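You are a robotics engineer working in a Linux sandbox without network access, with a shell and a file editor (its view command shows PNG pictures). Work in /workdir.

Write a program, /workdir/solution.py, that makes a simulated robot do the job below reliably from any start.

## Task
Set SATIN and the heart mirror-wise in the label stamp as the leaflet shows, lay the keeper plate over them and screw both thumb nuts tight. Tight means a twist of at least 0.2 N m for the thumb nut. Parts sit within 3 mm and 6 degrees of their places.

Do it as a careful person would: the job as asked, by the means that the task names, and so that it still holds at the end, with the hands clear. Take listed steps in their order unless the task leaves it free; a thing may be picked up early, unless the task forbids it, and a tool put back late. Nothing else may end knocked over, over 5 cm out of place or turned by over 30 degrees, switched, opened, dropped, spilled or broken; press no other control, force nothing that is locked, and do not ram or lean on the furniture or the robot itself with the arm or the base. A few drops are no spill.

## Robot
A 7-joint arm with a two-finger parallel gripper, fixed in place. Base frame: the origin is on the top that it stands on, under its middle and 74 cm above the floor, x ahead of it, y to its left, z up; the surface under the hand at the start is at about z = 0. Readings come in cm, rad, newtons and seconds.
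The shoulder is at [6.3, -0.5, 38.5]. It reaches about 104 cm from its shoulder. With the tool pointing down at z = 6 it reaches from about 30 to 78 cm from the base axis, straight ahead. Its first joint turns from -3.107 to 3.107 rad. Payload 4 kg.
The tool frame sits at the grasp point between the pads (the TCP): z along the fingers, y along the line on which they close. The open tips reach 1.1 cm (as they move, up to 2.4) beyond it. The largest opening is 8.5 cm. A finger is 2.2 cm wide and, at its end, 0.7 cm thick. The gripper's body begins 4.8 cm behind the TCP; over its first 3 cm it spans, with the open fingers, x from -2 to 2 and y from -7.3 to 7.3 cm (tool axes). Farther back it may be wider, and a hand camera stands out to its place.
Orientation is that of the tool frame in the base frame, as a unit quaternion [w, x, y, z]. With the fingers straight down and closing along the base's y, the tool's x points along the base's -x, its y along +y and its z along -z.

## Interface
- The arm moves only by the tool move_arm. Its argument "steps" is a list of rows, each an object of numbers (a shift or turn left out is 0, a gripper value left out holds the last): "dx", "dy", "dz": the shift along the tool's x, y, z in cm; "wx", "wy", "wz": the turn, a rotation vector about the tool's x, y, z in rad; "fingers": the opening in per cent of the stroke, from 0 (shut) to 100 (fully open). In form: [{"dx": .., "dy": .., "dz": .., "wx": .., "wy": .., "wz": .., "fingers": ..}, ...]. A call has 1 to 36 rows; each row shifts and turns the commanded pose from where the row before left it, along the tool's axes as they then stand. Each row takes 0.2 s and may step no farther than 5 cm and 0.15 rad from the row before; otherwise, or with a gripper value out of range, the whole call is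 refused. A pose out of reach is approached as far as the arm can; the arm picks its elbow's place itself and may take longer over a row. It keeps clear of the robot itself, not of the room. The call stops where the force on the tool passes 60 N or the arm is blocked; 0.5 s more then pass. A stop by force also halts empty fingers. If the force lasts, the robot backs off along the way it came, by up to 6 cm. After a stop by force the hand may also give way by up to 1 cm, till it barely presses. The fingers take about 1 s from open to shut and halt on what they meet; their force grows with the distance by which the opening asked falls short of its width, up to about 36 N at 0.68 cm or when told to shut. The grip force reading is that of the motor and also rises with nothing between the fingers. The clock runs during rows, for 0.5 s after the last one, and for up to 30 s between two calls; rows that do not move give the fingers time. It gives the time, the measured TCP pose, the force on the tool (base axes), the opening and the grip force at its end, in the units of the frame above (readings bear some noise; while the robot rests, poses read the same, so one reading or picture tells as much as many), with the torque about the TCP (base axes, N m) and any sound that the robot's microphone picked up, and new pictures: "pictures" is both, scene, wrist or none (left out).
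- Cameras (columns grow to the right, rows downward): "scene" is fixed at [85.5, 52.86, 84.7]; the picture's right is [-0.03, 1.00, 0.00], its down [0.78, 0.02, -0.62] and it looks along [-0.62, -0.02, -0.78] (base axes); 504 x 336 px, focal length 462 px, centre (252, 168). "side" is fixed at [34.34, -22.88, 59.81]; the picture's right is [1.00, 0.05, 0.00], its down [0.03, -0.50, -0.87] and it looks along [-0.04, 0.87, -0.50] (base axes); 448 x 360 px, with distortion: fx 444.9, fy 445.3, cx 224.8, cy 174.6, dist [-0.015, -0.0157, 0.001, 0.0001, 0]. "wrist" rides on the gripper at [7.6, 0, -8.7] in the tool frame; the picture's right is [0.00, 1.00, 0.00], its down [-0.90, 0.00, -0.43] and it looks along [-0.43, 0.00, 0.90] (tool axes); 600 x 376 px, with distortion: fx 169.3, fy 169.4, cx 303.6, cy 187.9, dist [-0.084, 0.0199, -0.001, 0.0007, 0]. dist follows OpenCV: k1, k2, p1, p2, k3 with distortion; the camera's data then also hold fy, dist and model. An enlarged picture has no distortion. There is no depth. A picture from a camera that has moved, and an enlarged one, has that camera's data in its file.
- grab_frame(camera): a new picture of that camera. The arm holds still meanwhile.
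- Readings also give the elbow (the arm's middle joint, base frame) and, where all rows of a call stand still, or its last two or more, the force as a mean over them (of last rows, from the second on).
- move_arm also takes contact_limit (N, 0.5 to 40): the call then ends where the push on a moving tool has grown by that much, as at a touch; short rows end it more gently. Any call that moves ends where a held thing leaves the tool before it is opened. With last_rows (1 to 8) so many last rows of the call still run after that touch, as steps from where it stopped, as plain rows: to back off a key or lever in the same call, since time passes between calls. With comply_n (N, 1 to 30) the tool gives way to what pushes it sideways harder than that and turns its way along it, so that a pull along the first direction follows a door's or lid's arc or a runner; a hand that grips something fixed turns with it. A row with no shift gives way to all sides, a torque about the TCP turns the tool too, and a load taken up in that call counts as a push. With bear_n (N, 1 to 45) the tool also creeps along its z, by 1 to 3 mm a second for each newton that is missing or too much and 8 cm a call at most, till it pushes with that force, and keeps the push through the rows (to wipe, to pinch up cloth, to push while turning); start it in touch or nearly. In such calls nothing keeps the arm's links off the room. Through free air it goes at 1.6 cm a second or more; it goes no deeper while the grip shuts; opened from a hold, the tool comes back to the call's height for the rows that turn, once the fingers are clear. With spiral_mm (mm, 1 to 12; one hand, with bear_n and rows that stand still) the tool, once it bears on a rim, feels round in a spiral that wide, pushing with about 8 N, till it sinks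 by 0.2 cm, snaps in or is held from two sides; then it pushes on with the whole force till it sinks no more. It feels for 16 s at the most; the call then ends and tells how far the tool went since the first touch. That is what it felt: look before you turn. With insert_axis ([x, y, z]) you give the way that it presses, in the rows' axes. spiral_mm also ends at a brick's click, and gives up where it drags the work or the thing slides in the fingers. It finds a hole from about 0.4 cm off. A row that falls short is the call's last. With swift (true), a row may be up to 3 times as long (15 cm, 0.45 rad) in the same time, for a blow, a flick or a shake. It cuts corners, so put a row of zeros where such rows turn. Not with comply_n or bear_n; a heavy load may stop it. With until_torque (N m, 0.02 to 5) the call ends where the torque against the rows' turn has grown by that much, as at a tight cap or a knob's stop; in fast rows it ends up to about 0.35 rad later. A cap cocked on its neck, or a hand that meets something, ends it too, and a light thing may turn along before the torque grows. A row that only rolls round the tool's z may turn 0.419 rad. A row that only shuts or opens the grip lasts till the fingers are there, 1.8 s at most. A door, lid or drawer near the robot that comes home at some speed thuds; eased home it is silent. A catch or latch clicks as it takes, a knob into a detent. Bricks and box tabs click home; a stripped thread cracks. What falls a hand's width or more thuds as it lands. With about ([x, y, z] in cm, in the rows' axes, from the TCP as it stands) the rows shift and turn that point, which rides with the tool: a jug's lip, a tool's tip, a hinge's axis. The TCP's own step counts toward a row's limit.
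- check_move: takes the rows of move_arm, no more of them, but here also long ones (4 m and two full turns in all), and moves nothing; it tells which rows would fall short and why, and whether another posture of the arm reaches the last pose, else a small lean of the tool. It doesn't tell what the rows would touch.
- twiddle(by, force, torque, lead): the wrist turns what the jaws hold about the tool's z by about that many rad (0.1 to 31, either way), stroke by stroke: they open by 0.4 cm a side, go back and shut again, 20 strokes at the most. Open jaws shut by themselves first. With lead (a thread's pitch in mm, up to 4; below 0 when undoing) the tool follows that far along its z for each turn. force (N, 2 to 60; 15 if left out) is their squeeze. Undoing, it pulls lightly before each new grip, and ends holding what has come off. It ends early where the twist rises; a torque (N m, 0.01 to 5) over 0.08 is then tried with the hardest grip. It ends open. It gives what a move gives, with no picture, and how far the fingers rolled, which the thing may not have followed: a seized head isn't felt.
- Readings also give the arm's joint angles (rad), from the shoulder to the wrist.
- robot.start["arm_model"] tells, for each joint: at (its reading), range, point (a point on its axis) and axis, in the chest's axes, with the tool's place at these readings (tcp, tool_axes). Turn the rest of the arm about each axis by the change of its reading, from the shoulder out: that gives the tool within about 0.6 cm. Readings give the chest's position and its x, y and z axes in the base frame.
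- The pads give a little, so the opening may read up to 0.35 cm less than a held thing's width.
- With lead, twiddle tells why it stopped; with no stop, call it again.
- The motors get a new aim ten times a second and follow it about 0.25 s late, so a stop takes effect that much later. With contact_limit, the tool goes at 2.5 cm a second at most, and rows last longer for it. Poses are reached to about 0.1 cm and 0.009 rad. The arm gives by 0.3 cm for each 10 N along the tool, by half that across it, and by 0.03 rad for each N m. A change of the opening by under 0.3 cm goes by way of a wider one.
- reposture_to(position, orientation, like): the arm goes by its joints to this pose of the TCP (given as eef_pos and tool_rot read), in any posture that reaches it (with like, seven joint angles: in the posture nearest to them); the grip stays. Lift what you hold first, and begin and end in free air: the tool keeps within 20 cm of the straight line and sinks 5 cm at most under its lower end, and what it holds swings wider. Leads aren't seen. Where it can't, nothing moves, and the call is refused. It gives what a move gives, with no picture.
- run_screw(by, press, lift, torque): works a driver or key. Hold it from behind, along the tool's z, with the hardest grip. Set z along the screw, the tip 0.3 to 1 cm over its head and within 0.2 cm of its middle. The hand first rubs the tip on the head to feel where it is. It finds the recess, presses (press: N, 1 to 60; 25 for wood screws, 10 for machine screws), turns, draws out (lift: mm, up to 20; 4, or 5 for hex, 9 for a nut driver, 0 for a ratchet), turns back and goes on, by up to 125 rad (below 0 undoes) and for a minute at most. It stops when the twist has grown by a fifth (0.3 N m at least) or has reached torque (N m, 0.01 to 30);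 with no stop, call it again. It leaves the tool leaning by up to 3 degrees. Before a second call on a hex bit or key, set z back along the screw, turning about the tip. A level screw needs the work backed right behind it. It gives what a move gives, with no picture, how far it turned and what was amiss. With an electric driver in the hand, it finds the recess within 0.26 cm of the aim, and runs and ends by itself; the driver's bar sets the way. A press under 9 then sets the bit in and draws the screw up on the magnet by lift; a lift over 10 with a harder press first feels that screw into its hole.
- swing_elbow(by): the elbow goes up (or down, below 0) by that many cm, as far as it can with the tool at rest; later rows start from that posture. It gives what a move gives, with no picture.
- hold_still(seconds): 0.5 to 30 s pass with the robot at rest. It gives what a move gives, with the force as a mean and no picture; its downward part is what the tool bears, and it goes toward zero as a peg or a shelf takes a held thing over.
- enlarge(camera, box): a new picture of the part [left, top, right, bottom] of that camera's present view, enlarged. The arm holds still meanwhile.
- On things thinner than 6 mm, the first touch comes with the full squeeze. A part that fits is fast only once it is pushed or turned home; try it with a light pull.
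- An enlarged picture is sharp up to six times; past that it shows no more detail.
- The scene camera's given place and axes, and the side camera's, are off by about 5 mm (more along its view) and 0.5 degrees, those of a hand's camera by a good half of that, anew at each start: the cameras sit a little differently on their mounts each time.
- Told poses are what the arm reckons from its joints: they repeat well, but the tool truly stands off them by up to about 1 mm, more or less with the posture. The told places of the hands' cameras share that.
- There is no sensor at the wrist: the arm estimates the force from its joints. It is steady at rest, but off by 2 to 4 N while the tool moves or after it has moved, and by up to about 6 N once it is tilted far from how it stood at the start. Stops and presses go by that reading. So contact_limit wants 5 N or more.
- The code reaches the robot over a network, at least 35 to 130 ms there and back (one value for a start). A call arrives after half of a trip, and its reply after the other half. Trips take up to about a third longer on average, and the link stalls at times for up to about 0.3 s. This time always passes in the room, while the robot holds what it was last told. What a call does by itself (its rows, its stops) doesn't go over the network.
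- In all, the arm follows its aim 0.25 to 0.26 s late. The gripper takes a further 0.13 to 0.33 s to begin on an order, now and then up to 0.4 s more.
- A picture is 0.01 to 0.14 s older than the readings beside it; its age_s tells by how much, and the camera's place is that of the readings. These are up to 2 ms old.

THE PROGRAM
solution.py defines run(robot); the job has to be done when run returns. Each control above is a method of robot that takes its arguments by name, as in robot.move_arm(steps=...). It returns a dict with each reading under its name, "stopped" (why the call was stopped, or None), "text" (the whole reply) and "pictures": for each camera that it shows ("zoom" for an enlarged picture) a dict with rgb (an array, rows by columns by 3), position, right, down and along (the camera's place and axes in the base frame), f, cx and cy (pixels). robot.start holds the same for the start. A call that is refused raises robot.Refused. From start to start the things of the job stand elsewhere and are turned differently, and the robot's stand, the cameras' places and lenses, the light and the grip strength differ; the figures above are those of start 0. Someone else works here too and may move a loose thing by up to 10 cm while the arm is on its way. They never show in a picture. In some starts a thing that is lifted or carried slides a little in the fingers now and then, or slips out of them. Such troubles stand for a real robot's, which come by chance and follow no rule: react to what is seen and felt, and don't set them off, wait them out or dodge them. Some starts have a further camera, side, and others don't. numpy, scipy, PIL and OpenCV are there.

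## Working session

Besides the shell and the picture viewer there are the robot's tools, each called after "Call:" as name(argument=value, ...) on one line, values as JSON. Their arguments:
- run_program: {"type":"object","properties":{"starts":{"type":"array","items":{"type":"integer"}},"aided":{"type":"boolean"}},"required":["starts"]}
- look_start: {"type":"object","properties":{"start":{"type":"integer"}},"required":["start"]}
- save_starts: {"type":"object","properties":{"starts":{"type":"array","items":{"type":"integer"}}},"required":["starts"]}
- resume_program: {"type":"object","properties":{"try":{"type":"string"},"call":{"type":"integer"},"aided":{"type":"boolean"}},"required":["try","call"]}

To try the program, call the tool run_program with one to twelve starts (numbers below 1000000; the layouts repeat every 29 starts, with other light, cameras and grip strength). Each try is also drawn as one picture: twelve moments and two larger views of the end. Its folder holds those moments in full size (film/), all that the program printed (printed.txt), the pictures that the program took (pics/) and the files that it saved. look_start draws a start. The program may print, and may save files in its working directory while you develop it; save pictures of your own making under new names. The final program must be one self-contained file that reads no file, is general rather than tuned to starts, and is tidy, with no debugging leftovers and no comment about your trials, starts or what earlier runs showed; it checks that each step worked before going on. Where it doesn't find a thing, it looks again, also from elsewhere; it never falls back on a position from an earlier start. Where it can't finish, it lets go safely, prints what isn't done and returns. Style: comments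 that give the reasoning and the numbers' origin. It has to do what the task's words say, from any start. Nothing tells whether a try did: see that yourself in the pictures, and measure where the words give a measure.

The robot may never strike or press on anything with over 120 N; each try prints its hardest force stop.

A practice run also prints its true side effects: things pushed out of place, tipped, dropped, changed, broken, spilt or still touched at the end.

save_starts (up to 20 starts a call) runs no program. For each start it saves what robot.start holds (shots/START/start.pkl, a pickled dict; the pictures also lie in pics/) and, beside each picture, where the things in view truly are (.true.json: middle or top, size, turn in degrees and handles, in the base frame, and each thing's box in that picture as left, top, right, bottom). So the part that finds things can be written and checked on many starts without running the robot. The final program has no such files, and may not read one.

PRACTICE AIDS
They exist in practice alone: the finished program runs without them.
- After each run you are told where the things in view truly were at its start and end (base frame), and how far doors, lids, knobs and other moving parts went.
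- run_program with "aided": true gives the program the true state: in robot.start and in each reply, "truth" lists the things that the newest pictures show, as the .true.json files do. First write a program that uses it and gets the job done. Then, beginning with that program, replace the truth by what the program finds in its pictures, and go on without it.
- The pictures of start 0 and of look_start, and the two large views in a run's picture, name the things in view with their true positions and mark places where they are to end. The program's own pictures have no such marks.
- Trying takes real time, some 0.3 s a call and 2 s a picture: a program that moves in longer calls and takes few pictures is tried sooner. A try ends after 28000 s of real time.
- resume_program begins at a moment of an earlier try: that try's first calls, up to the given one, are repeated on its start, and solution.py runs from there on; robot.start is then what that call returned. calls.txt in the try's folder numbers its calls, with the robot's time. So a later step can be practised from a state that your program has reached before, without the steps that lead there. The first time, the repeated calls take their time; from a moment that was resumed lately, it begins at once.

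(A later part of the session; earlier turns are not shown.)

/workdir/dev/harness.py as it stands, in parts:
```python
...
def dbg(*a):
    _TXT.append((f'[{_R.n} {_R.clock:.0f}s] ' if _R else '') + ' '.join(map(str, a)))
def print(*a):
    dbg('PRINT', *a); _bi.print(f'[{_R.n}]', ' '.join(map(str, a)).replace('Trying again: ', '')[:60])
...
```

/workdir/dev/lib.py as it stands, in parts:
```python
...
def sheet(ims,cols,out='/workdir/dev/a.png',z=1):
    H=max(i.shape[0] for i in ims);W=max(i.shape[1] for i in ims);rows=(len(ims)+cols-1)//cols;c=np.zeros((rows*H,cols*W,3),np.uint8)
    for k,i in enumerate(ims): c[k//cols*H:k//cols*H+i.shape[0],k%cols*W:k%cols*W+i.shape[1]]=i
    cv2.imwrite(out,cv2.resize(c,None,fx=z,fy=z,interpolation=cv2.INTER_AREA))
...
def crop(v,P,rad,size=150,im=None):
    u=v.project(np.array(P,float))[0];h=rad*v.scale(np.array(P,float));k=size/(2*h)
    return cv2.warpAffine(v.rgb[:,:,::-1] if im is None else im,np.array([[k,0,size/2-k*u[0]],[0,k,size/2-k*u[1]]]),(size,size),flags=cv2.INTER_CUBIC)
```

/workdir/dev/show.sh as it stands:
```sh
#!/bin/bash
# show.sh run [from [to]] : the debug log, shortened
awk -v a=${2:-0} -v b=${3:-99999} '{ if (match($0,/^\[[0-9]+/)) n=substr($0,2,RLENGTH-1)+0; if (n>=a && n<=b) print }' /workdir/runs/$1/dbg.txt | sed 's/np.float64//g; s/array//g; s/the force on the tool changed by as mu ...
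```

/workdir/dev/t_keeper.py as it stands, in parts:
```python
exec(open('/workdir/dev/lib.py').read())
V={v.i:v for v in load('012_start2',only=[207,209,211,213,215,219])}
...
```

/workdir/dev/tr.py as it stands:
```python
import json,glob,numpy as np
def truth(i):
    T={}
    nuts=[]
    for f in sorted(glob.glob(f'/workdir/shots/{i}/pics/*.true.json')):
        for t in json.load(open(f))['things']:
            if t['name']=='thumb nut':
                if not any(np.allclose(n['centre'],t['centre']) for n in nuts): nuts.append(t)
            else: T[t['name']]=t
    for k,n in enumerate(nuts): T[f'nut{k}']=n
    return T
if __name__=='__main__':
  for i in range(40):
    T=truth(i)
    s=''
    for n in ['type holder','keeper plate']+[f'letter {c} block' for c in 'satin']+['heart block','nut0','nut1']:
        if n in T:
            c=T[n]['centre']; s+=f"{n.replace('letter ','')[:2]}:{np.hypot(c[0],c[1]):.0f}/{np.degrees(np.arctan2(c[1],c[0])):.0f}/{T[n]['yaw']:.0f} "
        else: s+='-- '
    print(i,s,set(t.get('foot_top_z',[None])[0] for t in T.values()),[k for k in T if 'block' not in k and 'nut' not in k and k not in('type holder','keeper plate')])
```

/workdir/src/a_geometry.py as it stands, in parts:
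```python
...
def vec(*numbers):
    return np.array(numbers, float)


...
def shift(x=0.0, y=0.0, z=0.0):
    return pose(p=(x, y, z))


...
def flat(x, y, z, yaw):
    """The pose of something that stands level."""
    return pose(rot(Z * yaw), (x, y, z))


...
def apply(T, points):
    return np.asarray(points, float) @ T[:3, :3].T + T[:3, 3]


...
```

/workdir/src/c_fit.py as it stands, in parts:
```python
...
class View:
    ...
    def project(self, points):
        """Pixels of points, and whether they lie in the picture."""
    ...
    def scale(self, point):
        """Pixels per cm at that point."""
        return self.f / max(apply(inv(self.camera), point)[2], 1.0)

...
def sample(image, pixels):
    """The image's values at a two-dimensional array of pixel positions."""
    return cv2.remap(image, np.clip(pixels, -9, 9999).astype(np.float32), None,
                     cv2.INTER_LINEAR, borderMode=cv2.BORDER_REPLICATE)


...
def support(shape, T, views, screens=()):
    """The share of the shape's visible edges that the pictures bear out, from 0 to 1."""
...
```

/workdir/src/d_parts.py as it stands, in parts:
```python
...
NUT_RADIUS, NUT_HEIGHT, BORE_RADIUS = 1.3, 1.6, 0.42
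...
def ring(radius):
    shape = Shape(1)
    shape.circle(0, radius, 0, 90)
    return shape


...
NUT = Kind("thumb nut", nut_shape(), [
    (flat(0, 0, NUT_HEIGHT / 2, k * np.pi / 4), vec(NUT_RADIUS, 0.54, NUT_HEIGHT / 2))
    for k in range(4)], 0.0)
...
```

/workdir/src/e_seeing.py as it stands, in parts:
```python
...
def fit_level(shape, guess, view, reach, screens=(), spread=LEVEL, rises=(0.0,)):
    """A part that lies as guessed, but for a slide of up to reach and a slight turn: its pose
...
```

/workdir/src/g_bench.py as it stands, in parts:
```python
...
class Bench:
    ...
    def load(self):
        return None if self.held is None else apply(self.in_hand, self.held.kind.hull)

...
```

```bash
cd /workdir; W=190 dev/show.sh 015_start10 262 303 | grep -v "STOP twiddle" | head -40; python3 - <<'E'
import json
L=json.load(open('/workdir/runs/015_start10/pics.txt'))
for p in L:
    if 225<p['n']<365:
        print(p['n'],' | '.join(f"{t['name'][:3]} {t['centre']} y{t.get('yaw')} t{t.get('tilt')}" for t in p['truth'] if any(k in t['name'] for k in ('nut','keeper','holder'))))
E
```

```text
[264 602s] twiddle 14.067 6 dz -0.24 xy [-0.079 0.157] 34.0 [-0.05, -0.15, -0.14]
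[265 604s] plan thumb nut None
[265 604s] plan thumb nut ((0.03), 4.0, 0.0, 'pick', ([ 0.152, 76.093, 3.978, -0.027, -0.173, -0.152]), 'place', ([ 0.208, 59.59 , 3.973, -0.036, -0.171, -0.208]), 'tilt', 0.0)
[267 612s] confirm thumb nut 0.72 | true thumb nut off [-0.06 0.03 0.02] yaw 33.0 tilt 0
[271 619s] picked thumb nut 2.54 21.7
[273 621s] in hand thumb nut [0.62, 0.66] [0.02 0.003 0.042 0.001 0.011 0. ]
[279 630s] flat nut [64.67 12.38 1.21] yaw -0.0 tilt 0.0 0.88 [0.88, 0.0]
[279 630s] examine thumb nut [64.6 12.3 1.2] -> thumb nut [64.67 12.38 1.21] yaw -0.0 tilt 0.0 | true thumb nut off [0.07 0.08 0.01] yaw 32.0 tilt 0
[279 630s] plan thumb nut ((0.0), 4.0, 0.0, 'pick', ([ 0.208, 59.97 , 4.358, -0. , 0. , -0.208]), 'place', ([ 0.196, 43.54 , 8.47 , 0.004, 0.014, 0.206]), 'tilt', 0.01)
[281 633s] confirm thumb nut 0.71 | true thumb nut off [0.02 0.02 0.02] yaw 32.0 tilt 0
[285 640s] picked thumb nut 2.54 21.9
[287 642s] in hand thumb nut [0.67, 0.75] [ 0.195 0.007 0.27 0. -0.015 0. ]
[288 642s] holder 0.57 [ 0.173 0.333 0.005 0. 0. -0.023]
[291 646s] in hand thumb nut [0.78, 0.78] [ 0.189 0.008 0.27 0.002 -0.007 0. ]
[292 646s] holder 0.61 [-0.139 -0.02 -0.003 0.002 0. -0.002]
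[298 654s] STOP move_arm {'contact_limit': 9.0} stopped in row 9: touch [2.1, 0.3, 2.6]
[298 654s] lowered [-0.071 -0.024 0.789] [2.1 0.3 2.6]
[302 658s] holder 0.56 [ 0.252 -0.058 0.03 -0.001 0. 0.005]
[303 658s] nut gap 0.48 [0.129 0.048 1.353] expected 0.75 [1.4000000000000004]
229 typ [49.5, 15.4, 3.9] y83.0 t0 | kee [49.5, 15.3, 5.1] y83.0 t0 | thu [81.6, 11.4, 2.0] y33.0 t0 | thu [50.3, 22.0, 9.9] y-90.0 t1
230 typ [49.5, 15.4, 3.9] y83.0 t0 | kee [49.5, 15.3, 5.1] y83.0 t0 | thu [81.6, 11.4, 2.0] y33.0 t0 | thu [50.3, 22.0, 9.9] y-90.0 t1
233 typ [49.5, 15.4, 3.9] y83.0 t0 | kee [49.5, 15.3, 5.1] y83.0 t0 | thu [81.6, 11.4, 2.0] y33.0 t0 | thu [50.3, 22.0, 7.7] y-90.0 t1
234 typ [49.5, 15.4, 3.9] y83.0 t0 | kee [49.5, 15.3, 5.1] y83.0 t0 | thu [81.6, 11.4, 2.0] y33.0 t0 | thu [50.4, 22.0, 7.7] y-90.0 t1
243 typ [49.4, 15.4, 3.9] y83.0 t0 | kee [49.5, 15.3, 5.1] y83.0 t0 | thu [81.6, 11.4, 2.0] y33.0 t0 | thu [50.3, 22.0, 6.8] y-90.0 t0
244 typ [49.4, 15.4, 3.9] y83.0 t0 | kee [49.5, 15.3, 5.1] y83.0 t0 | thu [81.6, 11.4, 2.0] y33.0 t0 | thu [50.3, 22.0, 6.8] y-90.0 t0
252 typ [49.4, 15.4, 3.9] y83.0 t0 | kee [49.5, 15.3, 5.1] y83.0 t0 | thu [81.6, 11.4, 2.0] y33.0 t0 | thu [50.3, 22.0, 6.5] y67.0 t0
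253 typ [49.4, 15.4, 3.9] y83.0 t0 | kee [49.5, 15.3, 5.1] y83.0 t0 | thu [81.6, 11.4, 2.0] y33.0 t0 | thu [50.3, 22.0, 6.5] y67.0 t0
259 typ [49.4, 15.4, 3.9] y83.0 t0 | kee [49.5, 15.3, 5.1] y83.0 t0 | thu [81.6, 11.4, 2.0] y33.0 t0 | thu [50.3, 22.0, 6.2] y-24.0 t0
260 typ [49.4, 15.4, 3.9] y83.0 t0 | kee [49.5, 15.3, 5.1] y83.0 t0 | thu [81.6, 11.4, 2.0] y33.0 t0 | thu [50.3, 22.0, 6.2] y-24.0 t0
267 typ [49.5, 15.4, 3.9] y83.0 t0 | kee [49.5, 15.4, 5.7] y83.0 t7 | thu [81.6, 11.4, 2.0] y33.0 t0 | thu [50.3, 22.0, 6.0] y-109.0 t0
273 typ [49.5, 15.4, 3.9] y83.0 t0 | kee [49.5, 15.4, 5.7] y83.0 t7 | thu [64.6, 12.3, 5.5] y33.0 t0 | thu [50.3, 22.0, 6.0] y-109.0 t0
279 typ [49.5, 15.4, 3.9] y83.0 t0 | kee [49.5, 15.4, 5.7] y83.0 t7 | thu [64.6, 12.3, 2.0] y32.0 t0 | thu [50.3, 22.0, 6.0] y-109.0 t0
281 typ [49.5, 15.4, 3.9] y83.0 t0 | kee [49.5, 15.4, 5.7] y83.0 t7 | thu [64.6, 12.3, 2.0] y32.0 t0 | thu [50.3, 22.0, 6.0] y-109.0 t0
287 typ [49.5, 15.4, 3.9] y83.0 t0 | kee [49.5, 15.4, 5.7] y83.0 t7 | thu [48.7, 8.5, 10.0] y55.0 t1 | thu [50.3, 22.0, 6.0] y-109.0 t0
288 typ [49.5, 15.4, 3.9] y83.0 t0 | kee [49.5, 15.4, 5.7] y83.0 t7 | thu [48.7, 8.5, 9.9] y55.0 t1 | thu [50.3, 22.0, 6.0] y-109.0 t0
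291 typ [49.5, 15.4, 3.9] y83.0 t0 | kee [49.5, 15.4, 5.6] y83.0 t7 | thu [48.1, 8.7, 7.6] y54.0 t2 | thu [50.3, 22.0, 6.0] y-109.0 t0
292 typ [49.5, 15.4, 3.9] y83.0 t0 | kee [49.5, 15.4, 5.6] y83.0 t7 | thu [48.1, 8.7, 7.6] y54.0 t2 | thu [50.3, 22.0, 6.0] y-109.0 t0
302 typ [49.5, 15.4, 3.9] y83.0 t0 | kee [49.5, 15.4, 5.6] y83.0 t7 | thu [48.3, 8.8, 7.5] y44.0 t7 | thu [50.3, 22.0, 6.0] y-108.0 t0
303 typ [49.5, 15.4, 3.9] y83.0 t0 | kee [49.5, 15.4, 5.6] y83.0 t7 | thu [48.3, 8.8, 7.5] y44.0 t7 | thu [50.3, 22.0, 6.0] y-108.0 t0
309 typ [49.4, 15.4, 3.9] y83.0 t0 | kee [49.4, 15.4, 5.6] y82.0 t7 | thu [48.3, 9.0, 7.4] y177.0 t7 | thu [50.3, 22.0, 6.0] y-107.0 t0
310 typ [49.4, 15.4, 3.9] y83.0 t0 | kee [49.4, 15.4, 5.6] y82.0 t7 | thu [48.3, 9.0, 7.4] y177.0 t7 | thu [50.3, 22.0, 6.0] y-107.0 t0
312 typ [49.4, 15.4, 3.9] y83.0 t0 | kee [49.4, 15.4, 5.6] y82.0 t7 | thu [48.3, 9.0, 7.4] y177.0 t7 | thu [50.3, 22.0, 6.0] y-107.0 t0
313 typ [49.4, 15.4, 3.9] y83.0 t0 | kee [49.4, 15.4, 5.6] y82.0 t7 | thu [48.3, 9.0, 7.4] y177.0 t7 | thu [50.3, 22.0, 6.0] y-107.0 t0
315 typ [49.4, 15.4, 3.9] y83.0 t0 | kee [49.4, 15.4, 5.6] y82.0 t7 | thu [48.3, 9.0, 7.4] y177.0 t7 | thu [50.3, 22.0, 6.0] y-107.0 t0
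316 typ [49.4, 15.4, 3.9] y83.0 t0 | kee [49.4, 15.4, 5.6] y82.0 t7 | thu [48.3, 9.0, 7.4] y177.0 t7 | thu [50.3, 22.0, 6.0] y-107.0 t0
322 typ [49.4, 15.4, 3.9] y83.0 t0 | kee [49.4, 15.4, 5.6] y82.0 t6 | thu [48.6, 8.8, 7.4] y-3.0 t6 | thu [50.3, 22.0, 6.0] y-107.0 t0
323 typ [49.4, 15.4, 3.9] y83.0 t0 | kee [49.4, 15.4, 5.6] y82.0 t6 | thu [48.6, 8.8, 7.4] y-3.0 t6 | thu [50.3, 22.0, 6.0] y-107.0 t0
332 typ [49.4, 15.4, 3.9] y83.0 t0 | kee [49.4, 15.4, 5.6] y82.0 t6 | thu [48.0, 9.3, 7.4] y-93.0 t7 | thu [50.3, 22.0, 6.0] y-107.0 t0
333 typ [49.4, 15.4, 3.9] y83.0 t0 | kee [49.4, 15.4, 5.6] y82.0 t6 | thu [48.0, 9.3, 7.4] y-93.0 t7 | thu [50.3, 22.0, 6.0] y-107.0 t0
335 typ [49.4, 15.4, 3.9] y83.0 t0 | kee [49.4, 15.4, 5.6] y82.0 t6 | thu [48.0, 9.3, 7.4] y-93.0 t7 | thu [50.3, 22.0, 6.0] y-107.0 t0
336 typ [49.4, 15.4, 3.9] y83.0 t0 | kee [49.4, 15.4, 5.6] y82.0 t6 | thu [48.0, 9.3, 7.4] y-93.0 t7 | thu [50.3, 22.0, 6.0] y-107.0 t0
338 typ [49.4, 15.4, 3.9] y83.0 t0 | kee [49.4, 15.4, 5.6] y82.0 t6 | thu [48.0, 9.3, 7.4] y-93.0 t7 | thu [50.3, 22.0, 6.0] y-107.0 t0
339 typ [49.4, 15.4, 3.9] y83.0 t0 | kee [49.4, 15.4, 5.6] y82.0 t6 | thu [48.0, 9.3, 7.4] y-93.0 t7 | thu [50.3, 22.0, 6.0] y-107.0 t0
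347 typ [49.4, 15.4, 3.9] y83.0 t0 | kee [49.4, 15.4, 5.6] y83.0 t6 | thu [48.4, 8.9, 7.4] y21.0 t7 | thu [50.3, 22.0, 6.0] y-104.0 t0
348 typ [49.4, 15.4, 3.9] y83.0 t0 | kee [49.4, 15.4, 5.6] y83.0 t6 | thu [48.4, 8.9, 7.4] y21.0 t7 | thu [50.3, 22.0, 6.0] y-104.0 t0
359 typ [49.4, 15.4, 3.9] y83.0 t0 | kee [49.5, 15.4, 5.9] y83.0 t10 | thu [48.5, 9.1, 8.0] y21.0 t10 | thu [50.3, 22.0, 5.9] y53.0 t0
360 typ [49.4, 15.4, 3.9] y83.0 t0 | kee [49.5, 15.4, 5.9] y83.0 t10 | thu [48.5, 9.1, 8.0] y21.0 t10 | thu [50.3, 22.0, 5.9] y53.0 t0
362 typ [49.4, 15.4, 3.9] y83.0 t0 | kee [49.5, 15.4, 5.9] y83.0 t10 | thu [48.5, 9.1, 8.0] y21.0 t10 | thu [50.3, 22.0, 5.9] y53.0 t0
363 typ [49.4, 15.4, 3.9] y83.0 t0 | kee [49.5, 15.4, 5.9] y83.0 t10 | thu [48.5, 9.1, 8.0] y21.0 t10 | thu [50.3, 22.0, 5.9] y53.0 t0
```

```bash
cd /workdir; for r in 1 2 3 13 16 23 26; do echo "== $r"; grep -hE "nut gap|   twiddle" runs/015_start$r/dbg.txt | sed -E 's/  +/ /g; s/the twist at the wrist rose to the torque asked for/TORQUE/; s/\[([0-9]+) [0-9]+s\]/\1/; s/([0-9]\.[0-9]{2})[0-9]+/\1/g; s/nut gap/G/; s/expected/e/; s/twiddle/ TW/; s/xy \[.*\] ([0-9.]+) \[.*/=\1/; s/\[ ?-?[0-9.]+ +-?[0-9.]+ +(-?[0-9.]+) *\]/\1/' | awk '{ if ($2=="G") printf "%s", " ("$3" "$4" "$6" "$7")"; else { $1=""; print $0 } }'; done
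```

```text
== 1
 (0.73 0.58 0.75 [0.70]) TW 16.40 6 dz -0.13 =16.4
 (0.65 0.57 0.42 [0.40]) TW 14.31 6 dz -0.1 =30.7
 (0.55 0.31 0.14 [0.10]) TW 3.28 3 dz -0.03 =34.0
 (0.72 0.92 0.75 [0.70]) TW 15.88 6 dz -0.2 =15.9
 (0.71 0.38 0.43 [0.40]) TW 13.96 5 dz -0.19 =29.8
 (0.65 0.09 0.16 [0.10]) TW 4.15 2 dz -0.05 =34.0
 (0.62 0.23 0.07 [0.10]) TW 4.45 4 TORQUE dz -0.04 =38.4
 (0.65 -0.07 0.07 [0.10]) TW 2.09 5 TORQUE dz 0.09 =36.1
 (0.8 0.24 0.03 [0.0]) TW 0.01 2 TORQUE dz 0.0 =36.1
 (0.75 -0.12 0.0 [0.0]) TW 0.03 2 TORQUE dz 0.05 =38.5
== 2
 (0.73 0.76 0.75 [0.70]) TW 16.40 6 dz -0.22 =16.4
 (0.7 0.44 0.42 [0.40]) TW 14.13 6 dz -0.33 =30.5
 (0.6 0.15 0.14 [0.10]) TW 3.45 3 dz -0.08 =34.0
 (0.75 1.00 0.75 [0.70]) TW 15.88 6 dz -0.15 =15.9
 (0.7 0.40 0.43 [0.40]) TW 14.13 6 dz -0.24 =30.0
 (0.75 0.12 0.15 [0.10]) TW 3.97 3 dz -0.05 =34.0
 (0.73 0.05 0.07 [0.10]) TW 4.29 4 TORQUE dz -0.08 =38.3
 (0.67 0.05 0.07 [0.10]) TW 2.58 4 it turns too hard, or the strokes slip, at about 0.22 N m dz -0.03 =36.6
 (0.76 -0.11 0.02 [0.0]) TW 1.18 3 TORQUE dz 0.0 =37.8
 (0.73 -0.14 0.0 [0.0]) TW 0.36 2 TORQUE dz 0.01 =38.1
 (0.74 -0.08 0.0 [0.0]) TW 4.99 5 dz -0.02 =43.3
 (0.75 0.04 0.0 [0.0]) TW 4.99 5 dz 0.02 =48.3
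 (0.75 -0.02 0.0 [0.0]) TW 4.99 5 dz -0.01 =53.3
 (0.71 0.04 0.0 [0.0]) TW 4.99 3 dz 0.01 =58.3
 (0.74 -0.01 0.0 [0.0]) TW 4.73 6 TORQUE dz -0.06 =63.0
 (0.74 0.04 0.0 [0.0]) TW 4.99 5 dz -0.05 =68.0
 (0.75 -0.01 0.0 [0.0]) TW 4.73 6 TORQUE dz 0.0 =72.7
 (0.75 0.05 0.0 [0.0]) TW 0.78 2 TORQUE dz 0.01 =73.5
== 3
 (0.68 0.87 0.75 [0.70]) TW 15.88 6 dz -0.25 =15.9
 (0.67 0.65 0.43 [0.40]) TW 13.78 5 dz -0.35 =29.7
 (0.7 0.35 0.16 [0.20]) TW 4.32 2 dz -0.06 =34.0
 (0.73 0.81 0.75 [0.70]) TW 16.23 6 dz -0.38 =16.2
 (0.69 0.26 0.43 [0.40]) TW 14.13 6 dz -0.17 =30.4
 (0.66 0.02 0.15 [0.10]) TW 3.63 3 dz -0.02 =34.0
 (0.68 0.04 0.07 [0.10]) TW 4.99 3 dz -0.08 =39.0
 (0.74 -0.07 0.07 [0.10]) TW 2.63 4 it turns too hard, or the strokes slip, at about 0.27 N m dz -0.17 =36.6
 (0.74 -0.21 0.02 [0.0]) TW 0.96 2 TORQUE dz 0.02 =37.6
 (0.74 -0.00 0.0 [0.0]) TW 0.68 2 TORQUE dz 0.12 =39.7
 (0.74 -0.12 0.0 [0.0]) TW 0.20 2 TORQUE dz 0.06 =37.8
 (0.76 -0.08 0.0 [0.0]) TW 0.19 2 TORQUE dz 0.06 =39.9
== 13
 (0.68 1.02 0.75 [0.70]) TW 16.23 6 dz -0.28 =16.2
 (0.82 0.62 0.43 [0.40]) TW 14.13 6 dz -0.25 =30.4
 (0.77 0.31 0.15 [0.10]) TW 3.63 3 dz -0.07 =34.0
 (0.72 1.01 0.75 [0.70]) TW 16.05 6 dz -0.22 =16.1
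 (0.76 0.43 0.43 [0.40]) TW 14.31 6 dz -0.19 =30.4
 (0.73 0.21 0.15 [0.10]) TW 3.63 3 dz -0.08 =34.0
 (0.77 0.12 0.07 [0.10]) TW 4.99 4 dz -0.06 =39.0
 (0.76 0.28 0.07 [0.10]) TW 3.00 5 TORQUE dz -0.03 =37.0
 (0.66 0.25 0.0 [0.0]) TW 0.03 2 TORQUE dz 0.04 =39.0
 (0.74 0.08 0.01 [0.0]) TW 0.03 2 TORQUE dz -0.02 =37.0
 (0.75 0.25 0.0 [0.0]) TW 0.68 2 TORQUE dz -0.06 =39.7
== 16
 (0.77 0.67 0.75 [0.70]) TW 16.75 6 dz -0.27 =16.8
 (0.83 0.63 0.42 [0.40]) TW 14.31 6 dz -0.28 =31.1
 (0.77 0.34 0.13 [0.10]) TW 2.93 3 dz -0.04 =34.0
 (0.68 0.87 0.75 [0.70]) TW 16.23 6 dz -0.17 =16.2
 (0.7 0.68 0.43 [0.40]) TW 14.31 6 dz -0.32 =30.5
 (0.7 0.41 0.14 [0.10]) TW 3.45 3 dz -0.0 =34.0
 (0.72 0.36 0.07 [0.10]) TW 4.99 4 dz -0.04 =39.0
 (0.58 0.25 0.07 [0.10]) TW 3.17 4 it turns too hard, or the strokes slip, at about 0.23 N m dz -0.09 =37.2
 (0.72 0.33 0.01 [0.0]) TW 0.97 2 TORQUE dz -0.01 =38.2
 (0.7 0.34 0.0 [0.0]) TW 0.03 2 TORQUE dz 0.01 =39.0
 (0.62 0.24 0.0 [0.0]) TW 0.03 2 TORQUE dz -0.0 =38.2
 (0.68 0.29 0.0 [0.0]) TW 0.03 2 TORQUE dz -0.0 =39.1
== 23
 (0.76 0.93 0.75 [0.70]) TW 15.88 6 dz -0.31 =15.9
 (0.8 0.21 0.43 [0.40]) TW 13.78 5 dz -0.18 =29.7
 (0.71 0.26 0.16 [0.20]) TW 4.32 2 dz -0.07 =34.0
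 (0.72 0.70 0.75 [0.70]) TW 15.35 6 dz -0.24 =15.4
 (0.81 0.26 0.44 [0.40]) TW 13.61 5 dz -0.16 =29.0
 (0.75 0.02 0.17 [0.20]) TW 5.02 3 dz -0.01 =34.0
 (0.73 0.02 0.07 [0.10]) TW 4.59 4 TORQUE dz -0.03 =38.6
 (0.74 -0.20 0.07 [0.10]) TW 2.33 3 it turns too hard, or the strokes slip, at about 0.23 N m dz -0.08 =36.3
 (0.78 0.14 0.03 [0.0]) TW 4.99 3 dz -0.01 =41.3
 (0.66 0.01 0.0 [0.0]) TW 0.03 2 TORQUE dz -0.06 =41.4
 (0.72 -0.11 0.0 [0.0]) TW 4.99 4 dz 0.05 =43.6
 (0.7 0.01 0.0 [0.0]) TW 0.03 2 TORQUE dz -0.06 =43.6
 (0.72 0.23 0.0 [0.0]) TW 4.99 4 dz -0.01 =46.4
 (0.67 -0.03 0.0 [0.0]) TW 0.03 2 TORQUE dz 0.01 =46.4
 (0.69 -0.20 0.0 [0.0]) TW 1.44 5 TORQUE dz -0.07 =45.1
 (0.68 0.19 0.0 [0.0]) TW 0.19 2 TORQUE dz 0.04 =46.6
== 26
 (0.57 0.98 0.75 [0.70]) TW 16.05 6 dz -0.23 =16.1
 (0.72 0.67 0.43 [0.40]) TW 13.96 5 dz -0.29 =30.0
 (0.64 0.37 0.15 [0.10]) TW 3.97 2 dz -0.03 =34.0
 (0.59 0.97 0.75 [0.70]) TW 16.05 6 dz -0.23 =16.1
 (0.72 0.47 0.43 [0.40]) TW 13.61 5 dz -0.14 =29.7
 (0.71 0.22 0.16 [0.10]) TW 4.32 3 dz -0.1 =34.0
 (0.61 0.34 0.07 [0.10]) TW 4.57 4 TORQUE dz -0.06 =38.6
 (0.74 0.21 0.07 [0.10]) TW 4.99 5 dz -0.1 =39.0
 (0.69 0.18 0.0 [0.0]) TW 0.03 2 TORQUE dz 0.03 =39.0
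 (0.74 0.13 0.0 [0.0]) TW 0.38 2 TORQUE dz -0.04 =39.0
 (0.71 0.15 0.0 [0.0]) TW 0.03 2 TORQUE dz 0.0 =39.1
```

```bash
cd /workdir; W=170 dev/show.sh 015_start1 244 332 | grep -E "in hand|PRINT|lowered|picked|plan" | head -32; echo; W=190 dev/show.sh 015_start5 325 392 | grep -vE "spot_|STOP twiddle" | head -48
```

```text
[244 374s] plan thumb nut ((0.0), 4.0, 0.0, 'pick', ([ 0.247, 40.285, 4.369, -0. , -0. , -0.247]), 'place', ([ 0.117, 43.226, 8.659, 0.002, -0.009, 0.169]), 'tilt', 0.01)
[251 384s] picked thumb nut 2.6 40.8
[253 385s] in hand thumb nut [0.67, 0.76] [ 0.185 0.007 0.39 -0. -0.008 -0. ]
[254 385s] PRINT Trying again: the thumb nut has slid too far in the fingers.
[256 387s] in hand thumb nut [0.71, 0.71] [ 0.183 0.001 0.399 -0.003 -0.007 -0. ]
[262 395s] plan thumb nut ((0.0), 4.0, 0.0, 'pick', ([ 0.338, 37.745, 4.365, 0. , 0. , 0.186]), 'place', ([ 0.116, 43.253, 8.657, -0.001, -0.009, 0.17 ]), 'tilt', 0.01)
[268 403s] picked thumb nut 2.6 41.0
[270 405s] in hand thumb nut [0.7, 0.77] [ 0.008 0.013 0.245 -0.003 0.002 0. ]
[274 409s] in hand thumb nut [0.8, 0.81] [ 0.068 0.047 0.334 0.001 -0. 0. ]
[275 409s] PRINT Trying again: the thumb nut has slid too far in the fingers.
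[277 412s] in hand thumb nut [0.68, 0.7] [ 0.088 0.06 0.382 0.003 -0.002 0. ]
[283 420s] plan thumb nut ((0.0), 4.0, 0.0, 'pick', ([ 0.338, 37.718, 4.363, 0. , 0. , 0.186]), 'place', ([ 0.115, 43.222, 8.586, -0.004, -0.009, 0.174]), 'tilt', 0.01)
[289 429s] picked thumb nut 2.6 41.0
[291 430s] in hand thumb nut [0.69, 0.78] [ 0.128 0.072 0.336 0.003 -0.018 -0. ]
[292 430s] PRINT Trying again: the thumb nut has slid too far in the fingers.
[294 433s] in hand thumb nut [0.73, 0.73] [ 0.134 0.08 0.354 0.005 -0.017 0. ]
[300 441s] plan thumb nut ((0.0), 4.0, 0.0, 'pick', ([ 0.335, 37.634, 4.367, 0. , -0. , 0.188]), 'place', ([ 0.116, 43.224, 8.572, -0.005, -0.011, 0.171]), 'tilt', 0.01)
[306 450s] picked thumb nut 2.6 41.0
[308 452s] in hand thumb nut [0.68, 0.77] [ 0.116 0.069 0.321 0.006 -0.02 -0. ]
[309 452s] PRINT Trying again: the thumb nut has slid too far in the fingers.
[311 454s] in hand thumb nut [0.73, 0.73] [ 0.123 0.076 0.343 0.009 -0.019 0. ]
[317 462s] plan thumb nut ((0.0), 4.0, 0.0, 'pick', ([ 0.337, 37.756, 4.363, -0. , 0. , 0.186]), 'place', ([ 0.117, 43.215, 8.581, -0.006, -0.012, 0.172]), 'tilt', 0.01)
[323 470s] picked thumb nut 2.6 40.3
[325 472s] in hand thumb nut [0.7, 0.77] [ 0.019 0.018 0.203 -0.004 0.002 -0. ]
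[329 476s] in hand thumb nut [0.8, 0.82] [ 0.085 0.052 0.293 -0.004 -0.003 -0. ]

[328 670s] twiddle 3.281 3 dz -0.07 xy [-0.063 -0.019] 34.0 [-0.09, 0.08, -0.1]
[329 671s] plan thumb nut None
[329 671s] plan thumb nut ((0.25), 4.0, 0.0, 'pick', ([-0.238, 20.689, 4.225, -0.083, 0.34 , 0.238]), 'place', ([-0.174, 46.982, 4.22 , -0.06 , 0.345, 0.174]), 'tilt', 0.0)
[331 678s] confirm thumb nut 0.73 | true thumb nut off [0.05 0.04 0.02] yaw 95.0 tilt 0
[336 685s] picked thumb nut 2.6 26.7
[337 688s] STOP move_arm {} stopped in row 9: the held thing left the tool [-0.8, 0.9, -2.1]
[338 688s] PRINT Trying again: the thumb nut slipped out of the fingers.
[341 691s] flat nut [51.51 -8.1 1.2 ] yaw 0.0 tilt 0.0 0.0 [0.0, 0.0]
[341 691s] examine thumb nut [51.5 -8.1 1.2] -> None 
[345 696s] flat nut [43.49 -4.77 1.19] yaw -0.0 tilt 0.0 0.66 [0.66, 0.17]
[345 696s] examine thumb nut [43.6 -4.7 1.2] -> thumb nut [43.49 -4.77 1.19] yaw -0.0 tilt 0.0 | true thumb nut off [ 0.09 0.03 -0.01] yaw 146.0 tilt 180
[345 696s] plan thumb nut ((0.0), 4.0, 0.0, 'pick', ([-0.127, 37.807, 4.341, 0. , -0. , 0.127]), 'place', ([ 0.085, 43.459, 8.552, -0.008, -0.001, -0.001]), 'tilt', 0.01)
[347 698s] PRINT Trying again: the thumb nut is no longer where it was.
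[349 700s] flat nut [43.46 -4.79 1.2 ] yaw -0.0 tilt 0.0 0.57 [0.57, 0.33]
[349 700s] examine thumb nut [43.5 -4.8 1.2] -> thumb nut [43.46 -4.79 1.2 ] yaw -0.0 tilt 0.0 | true thumb nut off [0.06 0.01 0. ] yaw 146.0 tilt 180
[349 700s] plan thumb nut ((0.0), 4.0, 0.0, 'pick', ([-0.127, 37.776, 4.353, 0. , -0. , 0.127]), 'place', ([ 0.085, 43.459, 8.552, -0.008, -0.001, -0.001]), 'tilt', 0.01)
[351 702s] PRINT Trying again: the thumb nut is no longer where it was.
[353 703s] flat nut [43.47 -4.79 1.19] yaw -0.0 tilt 0.0 0.64 [0.64, 0.25]
[353 703s] examine thumb nut [43.5 -4.8 1.2] -> thumb nut [43.47 -4.79 1.19] yaw -0.0 tilt 0.0 | true thumb nut off [ 0.07 0.01 -0.01] yaw 146.0 tilt 180
[353 703s] plan thumb nut ((0.0), 4.0, 0.0, 'pick', ([-0.127, 37.788, 4.339, 0. , -0. , 0.127]), 'place', ([ 0.085, 43.459, 8.552, -0.008, -0.001, -0.001]), 'tilt', 0.01)
[355 705s] PRINT Trying again: the thumb nut is no longer where it was.
[357 707s] flat nut [43.5 -4.81 1.19] yaw -0.0 tilt 0.0 0.64 [0.64, 0.23]
[357 707s] examine thumb nut [43.5 -4.8 1.2] -> thumb nut [43.5 -4.81 1.19] yaw -0.0 tilt 0.0 | true thumb nut off [ 0.1 -0.01 -0.01] yaw 146.0 tilt 180
[357 707s] plan thumb nut ((0.0), 4.0, 0.0, 'pick', ([-0.128, 37.813, 4.345, 0. , -0. , 0.128]), 'place', ([ 0.085, 43.459, 8.552, -0.008, -0.001, -0.001]), 'tilt', 0.01)
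[359 709s] PRINT Trying again: the thumb nut is no longer where it was.
[361 710s] flat nut [43.47 -4.78 1.2 ] yaw -0.0 tilt 0.0 0.57 [0.57, 0.32]
[361 710s] examine thumb nut [43.5 -4.8 1.2] -> thumb nut [43.47 -4.78 1.2 ] yaw -0.0 tilt 0.0 | true thumb nut off [ 0.07 0.02 -0. ] yaw 146.0 tilt 180
[361 710s] plan thumb nut ((0.0), 4.0, 0.0, 'pick', ([-0.127, 37.78 , 4.347, 0. , -0. , 0.127]), 'place', ([ 0.085, 43.459, 8.552, -0.008, -0.001, -0.001]), 'tilt', 0.01)
[363 712s] PRINT Trying again: the thumb nut is no longer where it was.
[365 714s] flat nut [43.47 -4.81 1.2 ] yaw -0.0 tilt 0.0 0.55 [0.55, 0.36]
[369 722s] any [43.45 -4.8 3. ] yaw 5.0 tilt 177.4 0.58
[369 722s] examine thumb nut [43.5 -4.8 1.2] -> thumb nut [43.45 -4.8 3. ] yaw 128.0 tilt 177.4 | true thumb nut off [0.03 0.03 0.2 ] yaw 146.0 tilt 180
[369 722s] plan thumb nut ((1.02), 4.0, 0.0, 'pick', ([-0.098, 36.683, 3.993, -0.468, -0.446, -0.809]), 'place', ([-0.153, 47.589, 4.095, -0.55 , 0.686, 0.677]), 'tilt', 1.57)
[371 738s] confirm thumb nut 0.62 | true thumb nut off [-0.15 0.14 0.56] yaw 146.0 tilt 180
[376 747s] PRINT Trying again: the fingers missed the thumb nut.
[381 757s] calibrate [ 0.097 0.039 0.08 0.004 -0.003 -0.002] [43.15 6.55 2.8 ] yaw 155.0 tilt 0.1
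[381 757s] print 4.34
[381 757s] print 0.66
[381 757s] examine type holder [43.2 6.5 2.9] -> type holder [43.15 6.55 2.8 ] yaw 155.0 tilt 0.1 | true type holder off [0.05 0.05 0. ] yaw 155.0 tilt 0
[383 760s] flat nut [43.82 -5.27 1.2 ] yaw 0.0 tilt 0.0 0.59 [0.59, 0.2]
[383 760s] examine thumb nut [43.3 -4.7 3.4] -> thumb nut [43.82 -5.27 1.2 ] yaw 0.0 tilt 0.0 | true thumb nut off [0.12 0.03 0. ] yaw 149.0 tilt 180
[385 762s] holder 0.74 [-0.084 -0.003 -0.018 0.001 -0. -0.003]
[385 762s] seated keeper plate 0.85 [ 0.083 -0.044 0.111 -0.014 0.002 0.001] 
[385 762s] plan thumb nut ((0.0), 4.0, 0.0, 'pick', ([-0.139, 38.194, 4.353, -0. , -0. , 0.139]), 'place', ([ 0.084, 43.5 , 8.426, -0.003, 0.002, 0. ]), 'tilt', 0.0)
[387 765s] confirm thumb nut 0.45 | true thumb nut off [ 0.1 -0.01 0.01] yaw 149.0 tilt 180
[391 772s] picked thumb nut 2.52 26.5
```

```bash
cd /workdir; python3 - <<'E'
import json
L=json.load(open('/workdir/runs/015_start5/pics.txt'))
last=None
for p in L:
    if 300<p['n']:
        s=' | '.join(f"{t['name'][:3]} {t['centre'][2]} t{t.get('tilt')}" for t in p['truth'] if any(k in t['name'] for k in ('nut','keeper')))
        if s!=last: print(p['n'],s)
        last=s
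E
cat > dev/t_flip.py <<'E'
exec(open('/workdir/dev/lib.py').read())
V=load('015_start5',only=[343,345,347,349,365,367,369,371,383,387])+load('015_start5',only=range(30,60))+load('015_start1',only=[246,262,264])
ims=[]
for v in V:
    for t in v.truth:
        if 'nut' in t['name'] and t['centre'][2]<2.5:
            p=vec(*t['centre']);u,ins=v.project(p)
            if ins and v.scale(p)>20:
                im=crop(v,p,2.2,200);cv2.putText(im,f"{v.i} t{t['tilt']} {v.scale(p):.0f}",(2,14),0,.5,(0,0,255));ims.append(im)
sheet(ims[:21],7)
E
python3 dev/t_flip.py
```

```text
308 kee 5.1 t0 | thu 6.8 t0 | thu 2.0 t0
316 kee 5.1 t0 | thu 6.5 t0 | thu 2.0 t0
323 kee 5.1 t0 | thu 6.2 t0 | thu 2.0 t0
341 kee 5.1 t0 | thu 6.2 t0 | thu 2.0 t180
393 kee 5.1 t0 | thu 6.2 t0 | thu 9.8 t180
397 kee 5.1 t0 | thu 6.2 t0 | thu 7.8 t179
405 kee 5.1 t0 | thu 6.2 t0 | thu 6.1 t180
520 kee 5.2 t1 | thu 6.1 t0 | thu 6.4 t179
534 kee 5.4 t4 | thu 6.0 t0 | thu 7.0 t176
```

View /workdir/dev/a.png

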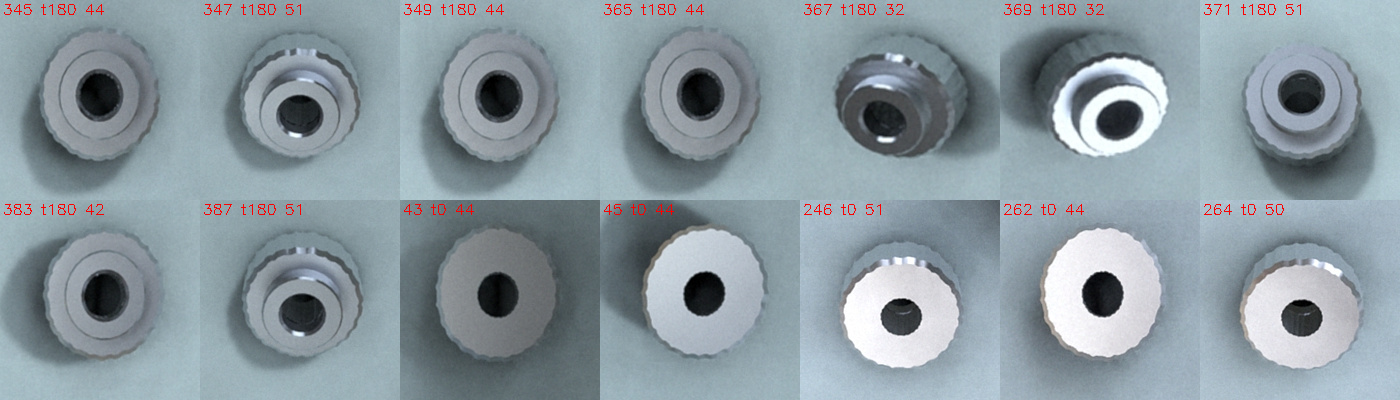

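```bash
cd /workdir; cat > dev/t_flip2.py <<'E'
exec(open('/workdir/dev/lib.py').read())
V=load('015_start5',only=[345,349,353,365,383,347,387,371,43,45])
for r in (1,2,3,10,13,16,18,20,23,25,26):
    calls=[int(m.group(1)) for m in re.finditer(r'\[(\d+) \d+s\]\s+flat nut',open(f'/workdir/runs/015_start{r}/dbg.txt').read())]
    V+=load(f'015_start{r}',only=calls[:3])
rs=np.arange(0.3,1.15,0.03)
for v in V:
    for t in v.truth:
        if 'nut' in t['name'] and t['centre'][2]<2.5 and t['tilt'] in (0,180):
            p=vec(*t['centre']);u,ins=v.project(p)
            if not(ins and v.scale(p)>30 and np.hypot(*(u-(300,188)))<120): continue
            T,m=fit_level(NUT.shape,flat(*p[:2],1.2,0),v,1.5)
            top=T@shift(z=NUT_HEIGHT)
            s=[support(ring(r),top,[v]) for r in rs]
            a=np.arange(72)*np.pi/36;R=np.arange(0.55,1.1,0.02)
            P=apply(top,np.stack([R[None]*np.cos(a)[:,None],R[None]*np.sin(a)[:,None],0*R[None]*a[:,None]],-1))
            tone=sample(v.tone,v.project(P)[0]).mean(2)
            g=np.abs(tone[:,2:]-tone[:,:-2])
            k=(R[1:-1]>0.7)&(R[1:-1]<0.95)
            if t['tilt']: print(v.i,' '.join(f'{r:.2f}:{x:.1f}' for r,x in zip(rs,s) if x>0.15))
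            print('   ',t['tilt'],round(m,2),'step',round(float(g[:,k].max(1).mean()),1),round(float(np.median(g[:,k].max(1))),1),'best ring',round(max(x for r,x in zip(rs,s) if 0.7<r<0.95),2))
E
python3 dev/t_flip2.py
```

```text
    0 0.9 step 1.7 1.6 best ring 0.0
    0 0.88 step 1.3 1.3 best ring 0.0
345 0.30:0.2 0.36:0.3 0.39:0.7 0.42:0.7 0.45:0.3 0.48:0.7 0.51:0.8 0.54:0.2 0.78:0.3 0.81:0.9 0.84:0.6 0.87:0.7 0.90:0.4 0.93:0.2 0.96:0.2 1.14:0.3
    180 0.65 step 13.8 13.8 best ring 0.86
347 0.30:0.4 0.33:0.4 0.36:0.3 0.42:0.4 0.45:0.8 0.48:0.5 0.51:0.3 0.54:0.4 0.57:0.2 0.75:0.2 0.78:0.4 0.81:0.6 0.84:0.7 0.87:0.6 0.90:0.4 0.93:0.2 0.96:0.2 0.99:0.3 1.02:0.3 1.05:0.3 1.08:0.3 1.11:0.3 1.14:0.3
    180 0.37 step 21.3 20.7 best ring 0.67
349 0.30:0.3 0.33:0.2 0.36:0.3 0.39:0.7 0.42:0.6 0.45:0.4 0.48:0.7 0.51:0.7 0.54:0.3 0.78:0.3 0.81:0.8 0.84:0.6 0.87:0.5 0.90:0.5 0.93:0.3 0.96:0.2 1.14:0.3
    180 0.62 step 14.6 14.7 best ring 0.8
353 0.30:0.2 0.33:0.2 0.36:0.3 0.39:0.8 0.42:0.7 0.45:0.3 0.48:0.7 0.51:0.8 0.54:0.3 0.78:0.3 0.81:0.8 0.84:0.7 0.87:0.5 0.90:0.5 0.93:0.3 0.96:0.2 1.14:0.4
    180 0.62 step 15.0 15.5 best ring 0.81
365 0.30:0.3 0.33:0.3 0.36:0.3 0.39:0.7 0.42:0.7 0.45:0.3 0.48:0.7 0.51:0.7 0.54:0.3 0.78:0.3 0.81:0.8 0.84:0.6 0.87:0.6 0.90:0.5 0.93:0.2 0.96:0.2 1.14:0.4
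    180 0.64 step 13.9 14.0 best ring 0.79
371 0.30:0.3 0.33:0.3 0.36:0.4 0.39:0.2 0.42:0.7 0.45:0.5 0.48:0.5 0.51:0.7 0.54:0.2 0.78:0.2 0.81:0.8 0.84:0.5 0.87:0.5 0.90:0.4 0.93:0.2 1.05:0.2 1.08:0.2 1.11:0.3 1.14:0.3
    180 0.53 step 19.2 21.6 best ring 0.81
383 0.30:0.4 0.33:0.5 0.36:0.4 0.39:0.4 0.42:0.5 0.45:0.5 0.48:0.8 0.51:0.7 0.78:0.3 0.81:0.9 0.84:0.6 0.87:0.7 0.90:0.5 0.93:0.2 0.96:0.2 1.14:0.3
    180 0.59 step 12.9 12.4 best ring 0.89
387 0.30:0.5 0.33:0.4 0.36:0.3 0.39:0.3 0.42:0.5 0.45:0.6 0.48:0.5 0.51:0.3 0.54:0.3 0.57:0.3 0.75:0.3 0.78:0.3 0.81:0.5 0.84:0.6 0.87:0.5 0.90:0.3 0.93:0.3 0.96:0.2 0.99:0.2 1.02:0.3 1.05:0.4 1.08:0.3 1.11:0.3 1.14:0.3
    180 0.45 step 20.0 20.5 best ring 0.59
    0 0.77 step 1.3 1.3 best ring 0.0
    0 0.75 step 1.5 1.4 best ring 0.0
    0 0.78 step 1.5 1.5 best ring 0.0
    0 0.86 step 1.4 1.4 best ring 0.0
    0 0.84 step 1.1 1.0 best ring 0.0
    0 0.71 step 1.7 1.7 best ring 0.0
    0 0.84 step 1.9 1.8 best ring 0.0
    0 0.86 step 1.3 1.3 best ring 0.0
    0 0.88 step 1.3 1.3 best ring 0.0
    0 0.88 step 1.0 1.0 best ring 0.0
    0 0.84 step 0.8 0.7 best ring 0.0
    0 0.71 step 0.8 0.7 best ring 0.0
    0 0.91 step 0.8 0.7 best ring 0.0
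    0 0.89 step 0.7 0.7 best ring 0.0
    0 0.75 step 1.6 1.5 best ring 0.0
    0 0.91 step 1.1 1.1 best ring 0.0
    0 0.86 step 0.9 0.8 best ring 0.0
    0 0.87 step 0.9 0.8 best ring 0.0
    0 0.78 step 0.9 0.9 best ring 0.0
    0 0.71 step 0.9 0.9 best ring 0.0
    0 0.71 step 1.1 1.1 best ring 0.0
    0 0.71 step 1.3 1.3 best ring 0.0
    0 0.73 step 1.1 1.1 best ring 0.0
    0 0.63 step 1.3 1.4 best ring 0.0
    0 0.8 step 0.7 0.7 best ring 0.0
    0 0.83 step 0.7 0.7 best ring 0.0
    0 0.86 step 0.7 0.6 best ring 0.0
```

```bash
cd /workdir; cat > dev/nuts.py <<'E'
import json,sys,re
for run in sys.argv[1:]:
    L=json.load(open(f'/workdir/runs/{run}/pics.txt'))
    txt=open(f'/workdir/runs/{run}/dbg.txt').read()
    tw=[(int(m.group(1)),m.group(2)) for m in re.finditer(r'\[(\d+) \d+s\]\s+twiddle (.*?) dz',txt)]
    print('==',run,re.findall(r'picked \D*[\d.]+ ([\d.]+)',txt)[-1],'N')
    for n,t in tw:
        t=t.replace('the twist at the wrist rose to the torque asked for','TORQUE').replace('it turns too hard, or the strokes slip, at about','slip')
        def st(p):
            return ' '.join(f"{t['name'][0]} z{t['centre'][2]} "+(f"y{t.get('yaw'):.0f};" if 'nut' in t['name'] else f"t{t['tilt']};") for t in (p['truth'] or []) if ('nut' in t['name'] and t['centre'][2]>3) or 'keeper' in t['name'])
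        a=[p for p in L if p['n']>n][:1]
        print(n,t[:60],'->',st(a[0]) if a else '')
E
python3 dev/nuts.py 015_start23 015_start2 | awk 'NR==1 || (NR>6 && NR<19) || NR>23'
```

```text
== 015_start23 21.1 N
331 5.027 3  -> k z5.1 t0; t z6.2 y50; t z6.2 y-105;
338 4.59 4 TORQUE -> k z5.1 t0; t z6.2 y50; t z6.1 y-12;
350 2.339 3 slip 0.23 N m -> k z5.0 t0; t z6.1 y-139; t z6.1 y-12;
357 4.992 3  -> k z5.0 t0; t z6.1 y-157; t z6.1 y-12;
364 0.035 2 TORQUE -> k z5.0 t0; t z6.1 y-161; t z6.1 y-12;
376 4.992 4  -> k z5.0 t0; t z6.1 y-161; t z6.1 y-12;
383 0.035 2 TORQUE -> k z5.0 t0; t z6.1 y-161; t z6.1 y-12;
390 4.992 4  -> k z5.0 t0; t z6.1 y-163; t z6.1 y-12;
400 0.035 2 TORQUE -> k z5.0 t0; t z6.1 y-165; t z6.1 y-12;
409 1.449 5 TORQUE -> k z5.0 t0; t z6.1 y-165; t z6.1 y-12;
416 0.192 2 TORQUE -> k z5.0 t0; t z6.1 y-165; t z6.1 y-12;
== 015_start2 21.8 N
466 3.979 3  -> k z5.1 t0; t z6.2 y-86; t z6.2 y19;
475 4.294 4 TORQUE -> k z5.1 t0; t z6.2 y-86; t z6.1 y141;
483 2.583 4 slip 0.22 N m -> k z5.0 t0; t z6.1 y87; t z6.1 y141;
490 1.187 3 TORQUE -> k z5.0 t0; t z6.1 y50; t z6.1 y141;
497 0.367 2 TORQUE -> k z5.0 t0; t z6.1 y49; t z6.1 y141;
509 4.992 5  -> k z5.0 t0; t z6.1 y49; t z6.1 y141;
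517 4.992 5  -> k z5.0 t0; t z6.1 y49; t z6.1 y141;
524 4.992 5  -> k z5.0 t0; t z6.1 y49; t z6.1 y141;
531 4.992 3  -> k z5.0 t0; t z6.1 y49; t z6.1 y141;
540 4.73 6 TORQUE -> k z5.0 t0; t z6.1 y49; t z6.1 y141;
547 4.992 5  -> k z5.0 t0; t z6.1 y49; t z6.1 y141;
558 4.73 6 TORQUE -> k z5.0 t0; t z6.1 y49; t z6.1 y142;
565 0.785 2 TORQUE -> k z5.0 t0; t z6.1 y49; t z6.1 y142;
```

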